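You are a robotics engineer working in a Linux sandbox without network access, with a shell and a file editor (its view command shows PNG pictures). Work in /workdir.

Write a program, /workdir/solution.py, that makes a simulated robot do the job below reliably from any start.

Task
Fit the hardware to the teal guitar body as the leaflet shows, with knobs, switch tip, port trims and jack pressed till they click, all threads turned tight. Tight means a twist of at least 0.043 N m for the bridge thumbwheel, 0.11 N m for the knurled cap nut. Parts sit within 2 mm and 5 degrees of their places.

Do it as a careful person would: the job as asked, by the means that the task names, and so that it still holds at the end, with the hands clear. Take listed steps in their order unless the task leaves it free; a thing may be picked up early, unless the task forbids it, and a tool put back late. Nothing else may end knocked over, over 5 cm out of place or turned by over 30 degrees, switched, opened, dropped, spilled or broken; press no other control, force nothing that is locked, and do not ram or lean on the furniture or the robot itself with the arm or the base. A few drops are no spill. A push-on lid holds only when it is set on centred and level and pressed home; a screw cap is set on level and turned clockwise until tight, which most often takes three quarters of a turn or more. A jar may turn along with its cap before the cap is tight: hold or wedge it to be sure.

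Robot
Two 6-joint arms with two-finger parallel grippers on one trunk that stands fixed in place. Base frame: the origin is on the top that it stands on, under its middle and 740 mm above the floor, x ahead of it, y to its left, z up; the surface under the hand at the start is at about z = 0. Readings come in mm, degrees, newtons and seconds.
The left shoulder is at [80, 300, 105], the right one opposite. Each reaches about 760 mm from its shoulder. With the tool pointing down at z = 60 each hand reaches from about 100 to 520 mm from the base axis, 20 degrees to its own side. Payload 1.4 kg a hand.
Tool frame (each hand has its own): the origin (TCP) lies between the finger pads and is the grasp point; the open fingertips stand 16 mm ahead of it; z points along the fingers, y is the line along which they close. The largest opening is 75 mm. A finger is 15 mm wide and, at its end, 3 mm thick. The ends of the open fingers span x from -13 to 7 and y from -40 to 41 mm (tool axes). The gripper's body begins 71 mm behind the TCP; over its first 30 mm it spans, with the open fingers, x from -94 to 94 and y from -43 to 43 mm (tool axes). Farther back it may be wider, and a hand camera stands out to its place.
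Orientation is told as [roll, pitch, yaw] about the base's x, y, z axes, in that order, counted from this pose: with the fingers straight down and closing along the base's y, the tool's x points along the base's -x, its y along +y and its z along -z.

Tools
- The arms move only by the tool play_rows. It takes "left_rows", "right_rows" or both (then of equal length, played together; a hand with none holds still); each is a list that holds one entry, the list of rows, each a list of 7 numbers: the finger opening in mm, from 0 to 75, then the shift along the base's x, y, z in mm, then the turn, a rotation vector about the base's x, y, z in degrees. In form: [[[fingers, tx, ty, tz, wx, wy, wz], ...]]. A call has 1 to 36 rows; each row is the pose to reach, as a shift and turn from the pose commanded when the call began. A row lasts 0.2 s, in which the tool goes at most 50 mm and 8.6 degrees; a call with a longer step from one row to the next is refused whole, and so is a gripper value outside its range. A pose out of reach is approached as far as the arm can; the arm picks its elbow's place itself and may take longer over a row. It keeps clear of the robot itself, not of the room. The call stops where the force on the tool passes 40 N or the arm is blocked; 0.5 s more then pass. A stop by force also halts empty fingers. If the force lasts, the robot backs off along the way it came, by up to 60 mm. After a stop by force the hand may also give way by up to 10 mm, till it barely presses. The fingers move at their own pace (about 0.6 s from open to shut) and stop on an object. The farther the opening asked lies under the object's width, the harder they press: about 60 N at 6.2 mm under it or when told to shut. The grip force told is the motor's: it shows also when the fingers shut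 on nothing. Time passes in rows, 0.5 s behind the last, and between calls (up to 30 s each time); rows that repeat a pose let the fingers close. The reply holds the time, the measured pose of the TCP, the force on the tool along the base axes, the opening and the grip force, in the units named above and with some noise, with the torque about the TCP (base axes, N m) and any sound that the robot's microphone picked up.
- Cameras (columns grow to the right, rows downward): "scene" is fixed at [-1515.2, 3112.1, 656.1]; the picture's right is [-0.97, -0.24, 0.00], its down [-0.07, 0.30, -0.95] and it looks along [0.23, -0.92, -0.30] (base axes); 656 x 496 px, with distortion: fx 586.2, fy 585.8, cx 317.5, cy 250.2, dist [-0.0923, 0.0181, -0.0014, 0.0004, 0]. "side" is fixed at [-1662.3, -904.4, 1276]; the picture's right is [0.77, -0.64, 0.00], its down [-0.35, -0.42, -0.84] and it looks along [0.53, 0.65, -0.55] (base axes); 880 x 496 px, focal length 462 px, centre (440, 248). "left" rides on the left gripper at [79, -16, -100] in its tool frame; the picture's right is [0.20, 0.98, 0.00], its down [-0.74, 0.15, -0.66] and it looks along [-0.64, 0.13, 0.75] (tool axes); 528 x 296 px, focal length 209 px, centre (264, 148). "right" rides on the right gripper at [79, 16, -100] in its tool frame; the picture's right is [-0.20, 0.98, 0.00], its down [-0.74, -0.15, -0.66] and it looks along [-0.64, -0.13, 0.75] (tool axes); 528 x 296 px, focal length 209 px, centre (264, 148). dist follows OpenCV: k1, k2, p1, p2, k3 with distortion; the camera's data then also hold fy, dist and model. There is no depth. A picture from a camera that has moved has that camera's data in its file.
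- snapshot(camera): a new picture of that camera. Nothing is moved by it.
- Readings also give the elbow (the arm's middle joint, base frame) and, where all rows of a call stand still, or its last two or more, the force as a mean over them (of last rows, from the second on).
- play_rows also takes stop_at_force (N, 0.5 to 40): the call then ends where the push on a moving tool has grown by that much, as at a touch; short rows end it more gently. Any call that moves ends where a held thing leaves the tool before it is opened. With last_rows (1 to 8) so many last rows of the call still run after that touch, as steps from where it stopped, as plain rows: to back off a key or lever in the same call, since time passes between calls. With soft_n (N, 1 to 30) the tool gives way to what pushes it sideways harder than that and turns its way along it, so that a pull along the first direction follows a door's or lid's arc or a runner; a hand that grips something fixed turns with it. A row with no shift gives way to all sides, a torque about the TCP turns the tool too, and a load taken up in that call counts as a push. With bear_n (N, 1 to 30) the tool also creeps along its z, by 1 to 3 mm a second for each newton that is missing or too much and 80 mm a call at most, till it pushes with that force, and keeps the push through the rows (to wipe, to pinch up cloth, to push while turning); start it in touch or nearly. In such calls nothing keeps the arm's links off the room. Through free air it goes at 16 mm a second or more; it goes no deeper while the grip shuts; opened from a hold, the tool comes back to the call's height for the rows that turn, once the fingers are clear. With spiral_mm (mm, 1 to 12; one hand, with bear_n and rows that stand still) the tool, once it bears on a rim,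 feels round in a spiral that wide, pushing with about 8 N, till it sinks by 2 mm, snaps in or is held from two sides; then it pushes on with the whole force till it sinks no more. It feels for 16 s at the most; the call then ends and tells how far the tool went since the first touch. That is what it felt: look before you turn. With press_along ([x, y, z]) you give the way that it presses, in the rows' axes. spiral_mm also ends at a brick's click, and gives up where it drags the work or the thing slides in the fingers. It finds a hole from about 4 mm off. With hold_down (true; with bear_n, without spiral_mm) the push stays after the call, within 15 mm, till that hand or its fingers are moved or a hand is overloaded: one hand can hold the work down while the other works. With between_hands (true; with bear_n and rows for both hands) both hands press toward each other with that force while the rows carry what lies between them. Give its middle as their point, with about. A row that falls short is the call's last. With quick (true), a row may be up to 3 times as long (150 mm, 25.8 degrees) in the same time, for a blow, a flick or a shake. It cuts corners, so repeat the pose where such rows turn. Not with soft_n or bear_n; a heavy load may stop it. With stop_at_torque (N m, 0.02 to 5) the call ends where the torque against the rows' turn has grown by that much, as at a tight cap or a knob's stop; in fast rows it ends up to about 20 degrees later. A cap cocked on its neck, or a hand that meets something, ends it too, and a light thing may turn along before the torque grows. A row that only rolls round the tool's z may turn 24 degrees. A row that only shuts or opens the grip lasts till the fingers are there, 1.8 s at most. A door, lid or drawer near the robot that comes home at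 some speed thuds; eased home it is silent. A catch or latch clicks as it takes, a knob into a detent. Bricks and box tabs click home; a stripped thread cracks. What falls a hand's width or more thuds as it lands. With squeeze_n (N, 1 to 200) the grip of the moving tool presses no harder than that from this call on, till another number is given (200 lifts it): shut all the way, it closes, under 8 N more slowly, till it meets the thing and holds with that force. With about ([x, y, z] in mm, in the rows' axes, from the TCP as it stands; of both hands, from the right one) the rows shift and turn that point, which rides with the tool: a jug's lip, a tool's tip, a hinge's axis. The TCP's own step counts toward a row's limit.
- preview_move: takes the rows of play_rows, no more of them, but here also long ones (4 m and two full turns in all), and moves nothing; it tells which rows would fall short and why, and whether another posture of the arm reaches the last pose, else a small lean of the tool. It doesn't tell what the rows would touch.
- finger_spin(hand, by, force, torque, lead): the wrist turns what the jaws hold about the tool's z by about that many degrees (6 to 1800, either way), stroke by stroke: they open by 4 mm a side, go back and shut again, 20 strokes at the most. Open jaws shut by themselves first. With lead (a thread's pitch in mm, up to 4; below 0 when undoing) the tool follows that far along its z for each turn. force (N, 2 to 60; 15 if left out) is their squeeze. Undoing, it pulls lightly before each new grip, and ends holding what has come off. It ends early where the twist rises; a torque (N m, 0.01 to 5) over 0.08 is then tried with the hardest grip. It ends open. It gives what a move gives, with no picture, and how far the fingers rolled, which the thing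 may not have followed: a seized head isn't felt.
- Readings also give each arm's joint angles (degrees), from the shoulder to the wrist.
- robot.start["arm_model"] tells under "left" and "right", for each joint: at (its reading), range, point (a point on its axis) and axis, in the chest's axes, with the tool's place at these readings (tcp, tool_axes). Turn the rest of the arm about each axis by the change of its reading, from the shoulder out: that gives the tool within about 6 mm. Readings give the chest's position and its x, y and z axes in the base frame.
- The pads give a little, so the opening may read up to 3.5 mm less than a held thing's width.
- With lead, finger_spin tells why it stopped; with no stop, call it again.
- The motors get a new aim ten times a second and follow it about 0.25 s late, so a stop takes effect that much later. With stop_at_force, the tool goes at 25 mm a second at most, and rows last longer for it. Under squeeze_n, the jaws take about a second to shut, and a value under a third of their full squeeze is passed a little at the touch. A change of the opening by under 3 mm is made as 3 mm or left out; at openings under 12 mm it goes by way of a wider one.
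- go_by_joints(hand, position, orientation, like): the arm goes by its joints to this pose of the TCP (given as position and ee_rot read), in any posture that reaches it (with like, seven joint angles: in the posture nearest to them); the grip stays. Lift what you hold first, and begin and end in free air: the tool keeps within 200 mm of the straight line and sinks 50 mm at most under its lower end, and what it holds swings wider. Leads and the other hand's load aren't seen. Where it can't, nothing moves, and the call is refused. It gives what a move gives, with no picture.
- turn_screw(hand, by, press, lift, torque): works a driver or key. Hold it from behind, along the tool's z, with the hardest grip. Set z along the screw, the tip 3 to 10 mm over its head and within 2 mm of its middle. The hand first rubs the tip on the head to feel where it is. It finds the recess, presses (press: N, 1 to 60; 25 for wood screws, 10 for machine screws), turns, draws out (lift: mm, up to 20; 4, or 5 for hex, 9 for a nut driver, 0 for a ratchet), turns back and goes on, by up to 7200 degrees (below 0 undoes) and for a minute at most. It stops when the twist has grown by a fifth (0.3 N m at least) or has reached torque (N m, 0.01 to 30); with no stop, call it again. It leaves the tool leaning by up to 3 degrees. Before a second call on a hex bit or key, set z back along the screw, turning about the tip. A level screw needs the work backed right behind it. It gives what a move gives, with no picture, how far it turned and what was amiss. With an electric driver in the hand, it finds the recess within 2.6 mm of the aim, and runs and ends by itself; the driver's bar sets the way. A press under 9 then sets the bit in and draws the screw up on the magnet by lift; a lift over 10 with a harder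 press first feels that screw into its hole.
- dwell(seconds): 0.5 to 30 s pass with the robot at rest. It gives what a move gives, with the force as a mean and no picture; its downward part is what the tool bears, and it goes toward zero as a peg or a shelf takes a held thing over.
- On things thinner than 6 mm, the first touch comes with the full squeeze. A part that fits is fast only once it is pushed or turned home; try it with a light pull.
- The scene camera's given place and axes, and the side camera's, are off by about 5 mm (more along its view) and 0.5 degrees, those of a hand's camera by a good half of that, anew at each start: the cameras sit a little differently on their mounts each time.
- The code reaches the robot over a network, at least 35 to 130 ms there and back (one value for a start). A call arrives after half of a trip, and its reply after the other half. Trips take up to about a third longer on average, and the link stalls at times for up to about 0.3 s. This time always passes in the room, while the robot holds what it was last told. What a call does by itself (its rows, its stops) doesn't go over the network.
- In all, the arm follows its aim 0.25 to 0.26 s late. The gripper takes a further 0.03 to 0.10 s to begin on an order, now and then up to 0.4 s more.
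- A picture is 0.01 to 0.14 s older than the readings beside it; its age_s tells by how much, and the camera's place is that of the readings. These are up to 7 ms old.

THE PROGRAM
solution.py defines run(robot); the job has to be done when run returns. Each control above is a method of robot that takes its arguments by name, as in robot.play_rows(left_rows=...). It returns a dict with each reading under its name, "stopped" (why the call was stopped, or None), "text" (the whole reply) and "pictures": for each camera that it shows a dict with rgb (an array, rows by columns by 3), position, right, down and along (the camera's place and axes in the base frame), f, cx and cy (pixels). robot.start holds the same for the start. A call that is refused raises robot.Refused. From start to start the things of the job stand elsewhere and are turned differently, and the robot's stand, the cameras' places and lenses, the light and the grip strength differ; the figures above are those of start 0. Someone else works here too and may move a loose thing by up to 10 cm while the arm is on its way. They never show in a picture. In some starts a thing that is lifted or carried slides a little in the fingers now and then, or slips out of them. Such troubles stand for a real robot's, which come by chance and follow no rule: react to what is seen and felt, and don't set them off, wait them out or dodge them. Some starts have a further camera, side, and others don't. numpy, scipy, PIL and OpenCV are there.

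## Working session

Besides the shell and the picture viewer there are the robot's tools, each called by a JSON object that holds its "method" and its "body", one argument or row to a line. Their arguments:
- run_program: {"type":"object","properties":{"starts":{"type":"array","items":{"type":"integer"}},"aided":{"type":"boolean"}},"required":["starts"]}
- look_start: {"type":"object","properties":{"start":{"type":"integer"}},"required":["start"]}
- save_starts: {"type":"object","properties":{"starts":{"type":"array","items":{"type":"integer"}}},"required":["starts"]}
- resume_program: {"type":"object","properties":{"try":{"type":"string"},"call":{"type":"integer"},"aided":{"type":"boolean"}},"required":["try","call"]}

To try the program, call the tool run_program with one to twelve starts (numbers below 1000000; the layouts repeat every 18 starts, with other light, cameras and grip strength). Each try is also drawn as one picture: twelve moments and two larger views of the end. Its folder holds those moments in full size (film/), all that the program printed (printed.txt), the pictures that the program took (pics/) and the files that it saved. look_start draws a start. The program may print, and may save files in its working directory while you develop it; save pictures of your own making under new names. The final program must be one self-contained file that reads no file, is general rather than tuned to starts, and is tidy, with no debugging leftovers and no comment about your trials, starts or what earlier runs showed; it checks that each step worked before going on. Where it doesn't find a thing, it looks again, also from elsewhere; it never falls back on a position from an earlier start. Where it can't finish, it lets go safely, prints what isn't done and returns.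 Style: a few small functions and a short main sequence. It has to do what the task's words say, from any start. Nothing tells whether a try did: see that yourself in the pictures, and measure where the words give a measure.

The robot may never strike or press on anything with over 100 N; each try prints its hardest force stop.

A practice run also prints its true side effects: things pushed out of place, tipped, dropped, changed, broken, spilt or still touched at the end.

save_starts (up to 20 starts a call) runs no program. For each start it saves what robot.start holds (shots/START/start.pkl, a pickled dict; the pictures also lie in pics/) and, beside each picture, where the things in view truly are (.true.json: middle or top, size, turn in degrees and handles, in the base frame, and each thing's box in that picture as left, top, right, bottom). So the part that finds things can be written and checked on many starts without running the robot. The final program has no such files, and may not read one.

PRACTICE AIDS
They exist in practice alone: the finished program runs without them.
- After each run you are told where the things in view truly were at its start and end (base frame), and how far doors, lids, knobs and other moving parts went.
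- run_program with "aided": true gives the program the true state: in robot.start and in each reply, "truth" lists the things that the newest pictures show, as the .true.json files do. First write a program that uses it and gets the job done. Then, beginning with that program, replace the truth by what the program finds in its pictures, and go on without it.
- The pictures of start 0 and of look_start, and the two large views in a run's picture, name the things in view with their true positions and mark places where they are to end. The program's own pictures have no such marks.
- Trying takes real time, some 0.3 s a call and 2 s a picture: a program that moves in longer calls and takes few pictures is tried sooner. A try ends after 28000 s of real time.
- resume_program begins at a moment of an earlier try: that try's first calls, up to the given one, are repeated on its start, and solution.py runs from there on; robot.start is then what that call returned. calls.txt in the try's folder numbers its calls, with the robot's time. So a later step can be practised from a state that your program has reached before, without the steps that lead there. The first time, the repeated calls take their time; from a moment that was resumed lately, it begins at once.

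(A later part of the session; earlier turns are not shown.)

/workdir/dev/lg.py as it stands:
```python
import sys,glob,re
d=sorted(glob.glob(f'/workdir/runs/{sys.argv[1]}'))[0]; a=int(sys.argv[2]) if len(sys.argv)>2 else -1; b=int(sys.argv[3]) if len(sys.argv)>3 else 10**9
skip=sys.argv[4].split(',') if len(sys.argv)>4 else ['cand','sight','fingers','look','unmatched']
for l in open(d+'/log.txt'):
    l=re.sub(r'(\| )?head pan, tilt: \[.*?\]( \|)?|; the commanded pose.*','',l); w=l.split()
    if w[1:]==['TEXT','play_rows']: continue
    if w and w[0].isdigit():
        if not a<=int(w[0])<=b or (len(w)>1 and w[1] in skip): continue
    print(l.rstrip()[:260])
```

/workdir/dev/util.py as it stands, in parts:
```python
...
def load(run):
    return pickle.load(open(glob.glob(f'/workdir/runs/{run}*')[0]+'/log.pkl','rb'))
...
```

```bash
cd /workdir && grep -h "TRY" runs/015_start*/log.txt | awk '{print}' | cut -c1-130 | head -150; cd dev; python3 t10.py 015_start2 015_start3 2>&1 | cut -c1-130
```

```text
129 TRY black pickup (0 0) [0.40 -1.26 8.42 0.09 -0.26 -0.19] [2.70 2.00 4.80]
143 TRY black pickup (0 0) [-0.61 -0.55 6.45 -0.25 0.04 -0.28] [3.50 3.60 6.00]
170 TRY silver pickup (0 0) [1.02 0.28 6.20 0.27 -0.22 0.44] [5.40 3.60 6.00]
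271 TRY cap nut (0 0) [0.82 0.53 2.53 0.45 -0.53 -0.08] [1.60 2.70 4.70]
363 TRY cap nut (0 0) [-0.05 -0.79 3.88 0.03 -0.10 -0.04] [1.90 3.70 8.00]
476 TRY thumbwheel (0 0) [0.13 -0.07 0.93 -0.19 0.03 0.12] [2.00 2.90 4.60]
545 TRY control panel (0 0) [-1.16 0.67 10.3 0.08 0.36 0.03] [0.30 -0.60 8.10]
576 TRY switch tip (0 0) [-2.10 -1.82 -3.04 -0.23 -0.12 -0.10] [1.40 1.50 0.70]
609 TRY knob (0 0) [-0.45 1.07 -3.12 0.37 0.22 0.04] [-0.80 0.60 0.50]
105 TRY black pickup (0 0) [-0.08 -0.33 0.17 -0.09 -0.08 0.08] [2.30 0.50 6.80]
132 TRY silver pickup (0 0) [0.62 0.61 3.86 -0.18 -0.67 -0.18] [2.50 -0.70 5.70]
180 TRY pickup ring (0 0) [1.57 0.76 7.11 0.20 -0.65 0.05] [-1.80 0.40 2.00]
211 TRY tailpiece (0 0) [-0.57 0.03 7.23 -0.04 -0.13 0.03] [-1.00 -0.20 5.10]
239 TRY cap nut (0 0) [0.50 -1.02 2.99 -0.39 -0.24 -0.32] [0.10 1.50 5.10]
419 TRY cap nut (0 0) [1.46 0.24 5.84 0.02 -0.68 -0.05] [1.60 -0.30 7.70]
427 TRY cap nut (0 0) [0.40 0.12 6.14 -0.06 -0.11 0.07] [1.20 0.60 9.50]
439 TRY cap nut (0.70 0.00) [0.50 0.16 4.26 0.03 -0.08 0.01] [-1.00 0.90 11.7]
556 TRY thumbwheel (0 0) [-0.83 -0.70 14.7 -0.18 0.20 0.16] [4.80 1.20 9.70]
763 TRY thumbwheel (0 0) [-0.69 0.16 14.7 -0.12 0.28 -0.08] [2.70 0.20 9.10]
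893 TRY control panel (0 0) [0.82 0.68 -1.50 0.30 -0.25 -0.41] [3.30 1.90 13.7]
919 TRY switch tip (0 0) [0.36 -0.96 6.52 -0.27 -0.07 0.01] [-0.10 2.00 4.60]
107 TRY black pickup (0 0) [0.20 0.17 -0.05 -0.13 -0.11 0.07] [2.00 -1.00 6.20]
135 TRY silver pickup (0 0) [-1.41 0.78 12.3 0.20 0.29 0.12] [6.90 0.00 13.3]
147 TRY silver pickup (0 0) [-0.69 0.71 12.2 -0.16 0.24 0.05] [6.00 -2.40 19.5]
159 TRY silver pickup (0.70 0.00) [-1.19 0.80 12.1 0.29 0.52 0.06] [5.40 -1.60 22.2]
166 TRY silver pickup (-0.50 0.49) [-0.90 0.69 12.7 -0.29 0.09 0.14] [5.90 -0.50 21.9]
179 TRY silver pickup (0.02 -0.70) [-1.14 0.25 11.8 0.14 0.24 0.01] [4.30 -0.70 23.8]
194 TRY silver pickup (0.47 0.52) [-0.35 -0.47 2.78 -0.73 0.19 0.08] [2.20 -0.90 8.70]
247 TRY pickup ring (0 0) [0.07 -1.32 -0.18 -0.28 -0.21 -0.13] [3.40 0.00 7.00]
280 TRY pickup ring (0 0) [0.45 -0.29 -1.08 -0.26 -0.11 -0.31] [0.80 3.50 4.50]
317 TRY tailpiece (0 0) [0.06 -0.61 1.39 -0.07 -0.58 0.03] [5.10 0.00 12.1]
343 TRY cap nut (0 0) [0.01 0.86 2.10 0.11 -0.04 -0.03] [-1.70 0.10 12.8]
476 TRY cap nut (0 0) [0.23 0.49 2.85 -0.37 -0.32 0.38] [-2.90 -0.20 12.5]
591 TRY thumbwheel (0 0) [-1.10 -0.81 2.06 -0.39 0.50 -0.12] [0.70 -0.60 10.5]
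676 TRY thumbwheel (0 0) [-0.49 0.12 1.36 0.14 -0.11 -0.04] [0.20 -0.90 15.1]
760 TRY bridge (0 0) [-1.19 -0.20 -1.48 -0.34 -0.23 -0.07] [2.50 0.60 5.90]
792 TRY control panel (0 0) [-0.33 -0.05 9.07 0.06 -0.06 -0.09] [1.20 2.40 13.8]
839 TRY knob (0 0) [-0.28 0.99 10.8 -0.11 -0.26 0.30] [3.50 -0.60 13.7]
851 TRY knob (0 0) [-0.72 -0.50 11.2 0.20 0.08 0.10] [3.00 0.60 11.7]
864 TRY knob (0.70 0.00) [-0.00 0.43 10.2 -0.05 -0.31 0.23] [1.90 -0.40 14.6]
877 TRY knob (-0.50 0.49) [-0.66 0.38 11.0 -0.11 0.09 -0.39] [3.00 0.30 10.3]
886 TRY knob (0.02 -0.70) [0.07 -0.96 10.4 -0.06 -0.29 -0.05] [3.70 0.70 15.4]
900 TRY knob (0.47 0.52) [1.28 1.00 3.13 0.00 -0.34 0.27] [2.40 0.20 11.0]
939 TRY knob (0 0) [-2.25 -1.04 13.1 -0.06 0.38 -0.17] [0.10 7.00 34.2]
966 TRY knob (0 0) [1.14 -0.72 9.75 -0.05 -0.11 -0.01] [3.80 1.10 16.4]
975 TRY knob (0 0) [0.69 -0.68 9.67 0.01 -0.36 -0.13] [1.90 -0.10 9.20]
989 TRY knob (0.70 0.00) [1.17 0.45 9.85 -0.12 0.09 0.19] [4.30 1.00 11.5]
1003 TRY knob (-0.50 0.49) [0.94 0.53 8.02 -0.09 -0.50 -0.14] [5.00 0.80 18.1]
1135 TRY large port trim (0 0) [-1.15 -1.02 10.3 -0.35 -0.01 -0.08] [-0.40 -0.40 2.90]
1152 TRY large port trim (0 0) [-0.29 -1.16 2.35 -0.65 0.03 0.21] [1.80 0.70 3.60]
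1200 TRY small port trim (0 0) [-0.02 -0.76 6.17 -0.30 0.18 0.11] [4.10 0.20 6.00]
1251 TRY small port trim (0 0) [-0.21 0.35 1.72 -0.07 0.12 0.17] [1.10 -0.80 3.80]
99 TRY black pickup (0 0) [0.36 -0.03 -0.43 0.16 0.07 0.02] [2.30 -2.60 10.0]
131 TRY silver pickup (0 0) [-0.85 -0.10 -0.17 0.18 -0.07 -0.17] [0.60 2.10 3.80]
161 TRY pickup ring (0 0) [-0.09 -0.71 -0.20 -0.22 -0.20 -0.22] [1.80 2.50 6.20]
192 TRY pickup ring (0 0) [-2.52 -1.77 9.95 -0.36 0.36 0.20] [-0.70 -2.80 28.4]
226 TRY tailpiece (0 0) [0.06 0.04 -1.65 -0.01 -0.14 0.02] [0.60 -0.40 4.20]
256 TRY cap nut (0 0) [-1.07 -0.41 4.72 0.06 0.12 -0.10] [1.80 0.40 3.20]
440 TRY cap nut (0 0) [-0.46 -0.06 2.67 -0.01 -0.06 0.25] [2.20 4.00 3.20]
476 TRY thumbwheel (0 0) [0.09 0.22 -0.03 0.38 -0.12 -0.16] [3.60 4.40 5.60]
657 TRY thumbwheel (0 0) [0.90 -0.10 0.75 0.15 -0.32 -0.11] [1.80 3.30 6.90]
703 TRY bridge (0 0) [-0.49 0.41 -0.03 -0.12 -0.10 0.18] [3.30 -1.00 10.5]
737 TRY control panel (0 0) [-1.16 -0.36 0.05 -0.17 -0.07 -0.05] [1.80 -0.40 10.3]
768 TRY switch tip (0 0) [0.35 -0.77 2.81 -0.07 -0.21 -0.14] [0.90 2.10 4.90]
812 TRY knob (0 0) [-1.03 -0.16 11.3 -0.07 0.05 -0.06] [3.50 -1.00 11.1]
823 TRY knob (0 0) [-0.17 0.73 11.1 0.08 -0.03 0.17] [0.50 0.20 9.10]
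837 TRY knob (0.70 0.00) [0.89 0.61 1.81 -0.17 -0.39 -0.21] [4.10 -1.00 14.3]
872 TRY knob (0 0) [-0.36 -0.54 3.56 -0.09 0.31 -0.16] [3.10 3.20 14.0]
912 TRY knob (0 0) [-0.82 0.17 1.19 -0.09 -0.23 -0.19] [3.00 0.60 11.0]
945 TRY knob (0 0) [-0.88 0.12 2.06 -0.31 0.14 -0.11] [0.10 2.60 12.2]
1006 TRY jack (0 0) [1.40 0.15 7.54 0.70 -0.65 -0.34] [-3.40 -0.60 5.60]
1066 TRY large port trim (0 0) [-0.73 -1.80 3.09 -0.94 -0.01 -0.27] [4.30 -0.10 6.70]
1112 TRY small port trim (0 0) [0.69 0.61 3.39 0.33 0.38 0.46] [1.90 -0.50 5.10]
1161 TRY small port trim (0 0) [0.01 -0.83 11.5 -0.36 -0.24 -0.11] [3.60 0.80 4.50]
1170 TRY small port trim (0 0) [0.14 0.86 3.54 -0.01 -0.06 -0.20] [4.60 -0.10 9.00]
015_start2
   130 black pickup     r err [ 2.4 -0.6 -0.8] along 2.3 cross 1.3 fit says 1.5 tilt 1
   171 silver pickup    r err [ 3.7  0.4 -2.6] along 4.2 cross 1.7 fit says 0.4 tilt 1
   272 cap nut          r err [ 1.2  0.  -0.9] along 1.5 cross 0.3 fit says -0.3 tilt 0
   546 control panel    l err [-0.2  0.8 -0.9] along 0.1 cross 1.2 fit says 0.0 tilt 7
   577 switch tip       r err [-1.9 -0.9 -6. ] along 5.7 cross 2.8 fit says 1.8 tilt 1
   610 knob             l err [ 0.3  0.4 -5.2] along 4.8 cross 2.0 fit says 3.1 tilt 7
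015_start3
   106 black pickup     r err [-0.1  0.   0.1] along -0.1 cross 0.0 fit says 1.0 tilt 0
   133 silver pickup    r err [-0.6  0.8  0.4] along -0.7 cross 0.7 fit says -1.8 tilt 6
   181 pickup ring      r err [ 1.8  2.1 -0.6] along 1.7 cross 2.3 fit says 1.3 tilt 1
   212 tailpiece        r err [0.4 1.5 0.1] along 0.0 cross 1.6 fit says 3.3 tilt 1
   240 cap nut          r err [ 0.5  0.5 -3.2] along 3.0 cross 1.3 fit says 0.8 tilt 1
   557 thumbwheel       r err [ 3.3  0.3 -2.7] along 3.8 cross 1.9 fit says 2.0 tilt 2
   894 control panel    r err [ 2.6  4.9 -2.8] along 4.5 cross 4.2 fit says 0.5 tilt 0
   920 switch tip       r err [-0.5  5.8 -0.4] along 1.8 cross 5.5 fit says -0.0 tilt 1
```

```bash
cd /workdir && for r in 015_start9 015_start4 015_start3; do echo $r; grep -E "PLAN|snap" runs/$r/log.txt | cut -c1-90 | awk '/PLAN/{k=$3" "$4} /snap/{print k, $0}' | grep press | cut -c1-120; done; grep STROKE runs/015_start9/log.txt | cut -c1-150 | sed -n '40,75p'; python3 -c "
import pickle; A=pickle.load(open('/workdir/tmp/layouts.pkl','rb')); print(set(t['k'] for T in A.values() for t in T)); print(A[0][:3])"
```

```text
015_start9
knob left 842 press -1.52 1.96 [3.20 -1.40 16.2] snap
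knob left 879 press -1.03 3.78 [3.50 2.30 18.1] snap
knob left 918 press -3.75 2.68 [1.20 3.10 16.0] snap
knob left 951 press -2.05 2.46 [2.50 2.40 12.3] snap
large port 1088 press -2.09 11.4 [1.80 6.00 20.2] snap
small port 1131 press -2.26 7.86 [-2.60 2.40 15.9] snap
small port 1190 press -3.44 8.42 [1.60 3.50 15.1] snap
015_start4
knob left 910 press -5.20 6.70 [6.00 -0.40 29.6] snap
knob left 1012 press 0.65 6.00 [6.00 1.50 29.3] snap
large port 1173 press -4.11 11.3 [-0.50 4.80 21.2] snap
small port 1219 press -0.92 8.57 [-0.20 2.70 15.9] snap
small port 1269 press -3.27 7.89 [1.10 2.60 17.9] snap
015_start3
switch tip 925 press 0.76 2.05 [-1.00 2.40 6.10] snap
{'tailpiece', 'nut', 'large', 'peg board', 'silver', 'body', 'small', 'hardware leaflet', 'biscuit tin', 'panel', 'tip', 'bridge', 'wheel', 'knob', 'ring', 'jack', 'black', 'lid'}
[{'name': 'open black pickup', 'centre': [153.0, -444.0, 12.0], 'size': [38.0, 70.0, 23.0], 'yaw': 109.0, 'tilt': 0, 'foot_top_z': [0.0, 23.0], 'k': 'black'}, {'name': 'covered silver pickup', 'centre': [405.0, -410.0, 12.0], 'size': [38.0, 70.0, 23.0], 'yaw': 73.0, 'tilt': 0, 'foot_top_z': [0.0, 23.0], 'k': 'silver'}, {'name': 'pickup ring', 'centre': [280.0, -615.0, 4.0], 'size': [46.0, 91.0, 8.0], 'yaw': 174.0, 'tilt': 0, 'foot_top_z': [0.0, 8.0], 'k': 'ring'}]
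```

```bash
cd /workdir && python3 dev/lg.py 015_start9 1000 1100 cand,sight,fingers,look,unmatched,load,line,focus | cut -c1-170 | head -70
```

```text
1000 push 3.50 left 18.2 lag 0.81 [1.10 -1.00 1.70]
1001 push 2.69 left 15.5 lag 0.80 [0.40 0.50 1.20]
1002 push 2.70 left 13.2 lag 1.19 [1.60 -0.30 1.40]
1003 push 2.31 left 10.2 lag 0.50 [0.20 0.00 0.50]
1004 push 3.00 left 7.30 lag 0.60 [0.40 -0.20 1.40]
1005 push 2.90 left 4.50 lag 0.71 [0.20 0.10 0.90]
1006 push 2.79 left 4.38 lag 3.38 [-3.40 -0.60 5.60]
1006 TRY jack (0 0) [1.40 0.15 7.54 0.70 -0.65 -0.34] [-3.40 -0.60 5.60]
1007 seen [0.63 0.12 8.44 0.74 -0.42 -0.59]
1015 push 3.50 left 11.1 lag 0.63 [0.10 -0.50 0.40]
1016 push 2.87 left 8.63 lag 1.00 [0.10 0.80 0.80]
1017 push 2.50 left 6.70 lag 1.57 [-0.10 0.20 2.00]
1018 push 1.93 left 5.23 lag 2.03 [-1.10 -0.10 1.20]
1019 push 1.47 left 4.83 lag 3.10 [-1.50 -0.50 2.60]
1021 press 1.39 1.11 [-0.90 -1.20 0.30]
1022 press -0.01 1.72 [-1.40 -1.50 3.80]
1023 press -0.23 3.49 [-4.20 -0.30 6.90]
1024 press -0.27 5.46 [-3.80 -0.60 6.30]
1025 press -0.58 7.14 [-6.30 -0.80 10.0]
1026 press -1.31 8.41 [-8.30 -0.20 11.1]
1027 press -1.71 10.0 [-6.60 -0.90 12.1]
1028 press -2.25 11.5 [-7.60 -0.80 14.0]
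1029 press -2.11 13.6 [-8.20 -1.80 13.4]
1030 press -2.53 15.2 [-9.10 -1.10 15.6]
1031 press -2.46 17.3 [-10.3 -2.80 15.9]
1032 press -2.67 19.1 [-9.30 -0.30 17.2]
1033 press -2.92 20.8 [-10.7 -2.00 16.7]
1034 press -3.26 22.5 [-10.3 -1.40 17.4]
1037 PRINT the guitar body is not where it was
1037 CHECKPOINT jack real 1570 cpu 55
1037 PLAN large port trim left 34.8 True 10.0
1045 at grasp [0.30 -0.45 -0.89 -0.20 0.13 0.06]
1046 gripped 37.4 39 [6.40 0.50 2.30]
1062 push 3.50 left 9.78 lag 0.82 [-0.10 -0.90 1.50]
1063 push 2.68 left 6.27 lag -0.01 [1.80 -0.10 -0.20]
1064 push 3.51 left 2.48 lag -0.29 [2.70 -0.80 -0.50]
1065 push 2.88 left 1.62 lag 1.74 [3.00 -0.60 2.80]
1066 push 1.76 left 1.08 lag 2.96 [4.30 -0.10 6.70]
1066 TRY large port trim (0 0) [-0.73 -1.80 3.09 -0.94 -0.01 -0.27] [4.30 -0.10 6.70]
1067 seen [-0.23 -0.11 2.87 -0.79 0.35 0.03]
1075 push 3.50 left 11.2 lag 0.67 [-2.40 0.90 -0.20]
1076 push 2.83 left 9.44 lag 1.77 [-0.40 0.00 1.00]
1077 push 1.73 left 8.28 lag 2.34 [2.70 -0.80 3.60]
1078 push 1.16 left 7.98 lag 3.20 [-0.20 0.30 3.80]
1080 press 3.30 0.74 [2.40 -0.30 2.70]
1081 press 2.14 1.59 [3.90 0.50 7.10]
1082 press 1.90 3.35 [2.60 0.60 7.20]
1083 press 1.37 4.82 [4.20 2.10 11.1]
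1084 press 0.79 6.24 [3.60 1.70 13.0]
1085 press 0.20 7.64 [3.20 3.20 14.4]
1086 press -0.13 9.31 [-0.30 3.30 15.1]
1087 press -0.49 11.0 [3.10 4.90 17.5]
1088 TEXT play_rows heard: snap
1088 press -2.09 11.4 [1.80 6.00 20.2] snap
1089 press -2.05 13.4 [-1.60 6.20 20.3]
1090 press -2.41 15.0 [-0.90 6.20 22.7]
1091 press -3.76 15.7 [0.90 6.40 24.3]
1092 press -4.00 17.4 [2.00 7.20 26.4]
1095 locate large port trim 0.68 126 [0.10 0.28 -0.00 0.00 -0.00 0.05] loose 0.69 [0.23 0.45 0.04 0.63 -0.52 0.02]
1095 CHECKPOINT large port trim real 1657 cpu 56
1095 PLAN small port trim left 0.09 True 0.00
```

```bash
cd /workdir && grep -h STROKE runs/015_start4/log.txt | cut -c1-150 | sed -n '8,18p;34,46p'
```

```text
417 STROKE 8 1500 0.00 0.06 0.06 15.7  [-2.00 -1.00 0.90] (((394.0 312.0 58.0) -80.0))
427 STROKE 8 1700 -0.04 0.01 0.01 15.4  [-3.30 -0.50 -0.40] (((394.0 312.0 57.0) 81.0))
438 STROKE 8 1900 -0.01 0.04 0.04 15.4  [-2.60 -0.50 0.60] (((394.0 312.0 57.0) -110.0))
448 STROKE 5 2100 0.00 0.03 0.03 15.4  [-2.90 -1.50 -1.00] (((394.0 312.0 56.0) 50.0))
482 STROKE 8 96 0.03 0.03 0.03 15.4  [0.50 1.60 2.10] (((310.0 312.0 62.0) -127.0))
493 STROKE 8 292 -0.01 0.00 0.00 15.4  [-1.90 -0.40 0.20] (((310.0 312.0 61.0) 47.0))
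503 STROKE 8 488 -0.04 0.04 0.04 15.7  [0.00 -0.30 0.10] (((310.0 312.0 61.0) -147.0))
513 STROKE 8 684 0.04 0.01 0.01 15.4  [-2.30 -0.60 -0.70] (((310.0 312.0 60.0) 17.0))
523 STROKE 8 880 -0.03 0.03 0.03 15.4  [-1.90 -0.40 -0.10] (((310.0 312.0 60.0) -173.0))
532 STROKE 8 1076 0.01 0.02 0.02 15.7  [-1.00 -1.00 0.70] (((310.0 312.0 59.0) -5.00))
541 STROKE 8 1272 0.00 0.05 0.05 15.4  [-1.90 -0.70 -1.20] (((310.0 312.0 59.0) 162.0))
```

```bash
cd /workdir && grep -h STROKE runs/015_start*/log.txt | awk '$3>=12' | cut -c1-130 | head -40
```

```text
341 STROKE 12 792 0.05 0.02 0.02 0.00  [-1.50 -1.00 0.60] ()
349 STROKE 16 860 0.00 -0.01 -0.01 0.70  [-2.10 -0.60 -0.60] ()
358 STROKE 20 928 0.01 0.01 0.01 0.00  [-1.80 -1.00 -0.70] ()
366 STROKE 25 996 0.05 0.00 0.00 0.00  [-1.80 -1.60 -0.50] ()
375 STROKE 30 1064 0.02 -0.01 -0.01 0.00  [-2.30 -0.10 0.20] ()
382 STROKE 40 1132 0.01 0.01 0.01 0.00  [-1.50 -0.60 -0.10] ()
390 STROKE 60 1200 -0.01 0.05 0.05 0.00  [-2.10 0.10 -0.90] ()
674 STROKE 12 2352 0.01 -0.01 -0.01 0.00  [2.30 -0.80 0.40] (((397.0 -227.0 41.0) -176.0))
683 STROKE 16 2552 0.06 0.04 0.04 0.00  [2.70 -0.50 -0.30] (((397.0 -227.0 41.0) -176.0))
692 STROKE 20 2752 0.01 0.01 0.01 0.00  [1.50 0.20 0.80] (((397.0 -227.0 41.0) -176.0))
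703 STROKE 25 2952 0.01 0.00 0.00 0.00  [3.10 -1.10 -0.10] (((397.0 -227.0 41.0) -176.0))
714 STROKE 30 3152 -0.02 0.02 0.02 0.00  [2.00 0.40 0.20] (((397.0 -227.0 41.0) -176.0))
724 STROKE 40 3352 -0.01 0.01 0.01 0.00  [0.90 -0.50 0.40] (((397.0 -227.0 41.0) -176.0))
734 STROKE 60 3552 -0.02 -0.02 -0.02 0.00  [1.90 -1.00 -0.30] (((397.0 -227.0 41.0) -176.0))
361 STROKE 12 508 0.02 0.03 0.03 15.0  [-1.80 -5.50 0.30] (((394.0 212.0 61.0) 162.0))
370 STROKE 16 552 0.00 0.03 0.03 15.0  [-1.30 -2.90 -0.50] (((394.0 212.0 61.0) 117.0))
378 STROKE 20 596 -0.03 0.03 0.03 15.0  [-1.50 -3.30 -3.80] (((394.0 212.0 60.0) 73.0))
387 STROKE 25 640 -0.02 0.04 0.04 15.0  [-2.30 -3.30 -0.50] (((394.0 212.0 60.0) 30.0))
396 STROKE 30 684 -0.02 0.04 0.04 15.0  [-2.80 -4.20 2.50] (((394.0 212.0 60.0) -13.0))
405 STROKE 40 728 -0.01 0.03 0.03 15.0  [-1.20 -3.70 -5.80] (((394.0 212.0 60.0) -57.0))
414 STROKE 60 772 0.03 0.02 0.02 14.7  [-1.90 -4.20 -2.20] (((394.0 212.0 60.0) -101.0))
577 STROKE 12 724 0.00 0.02 0.02 17.1  [-2.40 -5.10 0.60] (((390.0 157.0 44.0) -128.0))
586 STROKE 16 788 -0.01 0.03 0.03 16.4  [-2.20 -4.90 -0.10] (((390.0 157.0 44.0) 168.0))
594 STROKE 20 852 0.01 0.08 0.08 16.4  [-1.60 -3.70 -2.80] (((390.0 157.0 44.0) 99.0))
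603 STROKE 25 916 0.06 0.02 0.02 16.4  [-2.40 -4.50 0.20] (((390.0 157.0 43.0) 28.0))
611 STROKE 30 980 -0.01 0.02 0.02 16.8  [0.10 2.00 1.90] (((390.0 157.0 43.0) -39.0))
620 STROKE 40 1044 -0.02 0.08 0.08 16.8  [-1.30 -3.90 0.00] (((390.0 157.0 43.0) -102.0))
629 STROKE 60 1108 -0.01 0.29 0.29 16.1  [2.80 3.40 1.50] (((390.0 157.0 43.0) -104.0))
```

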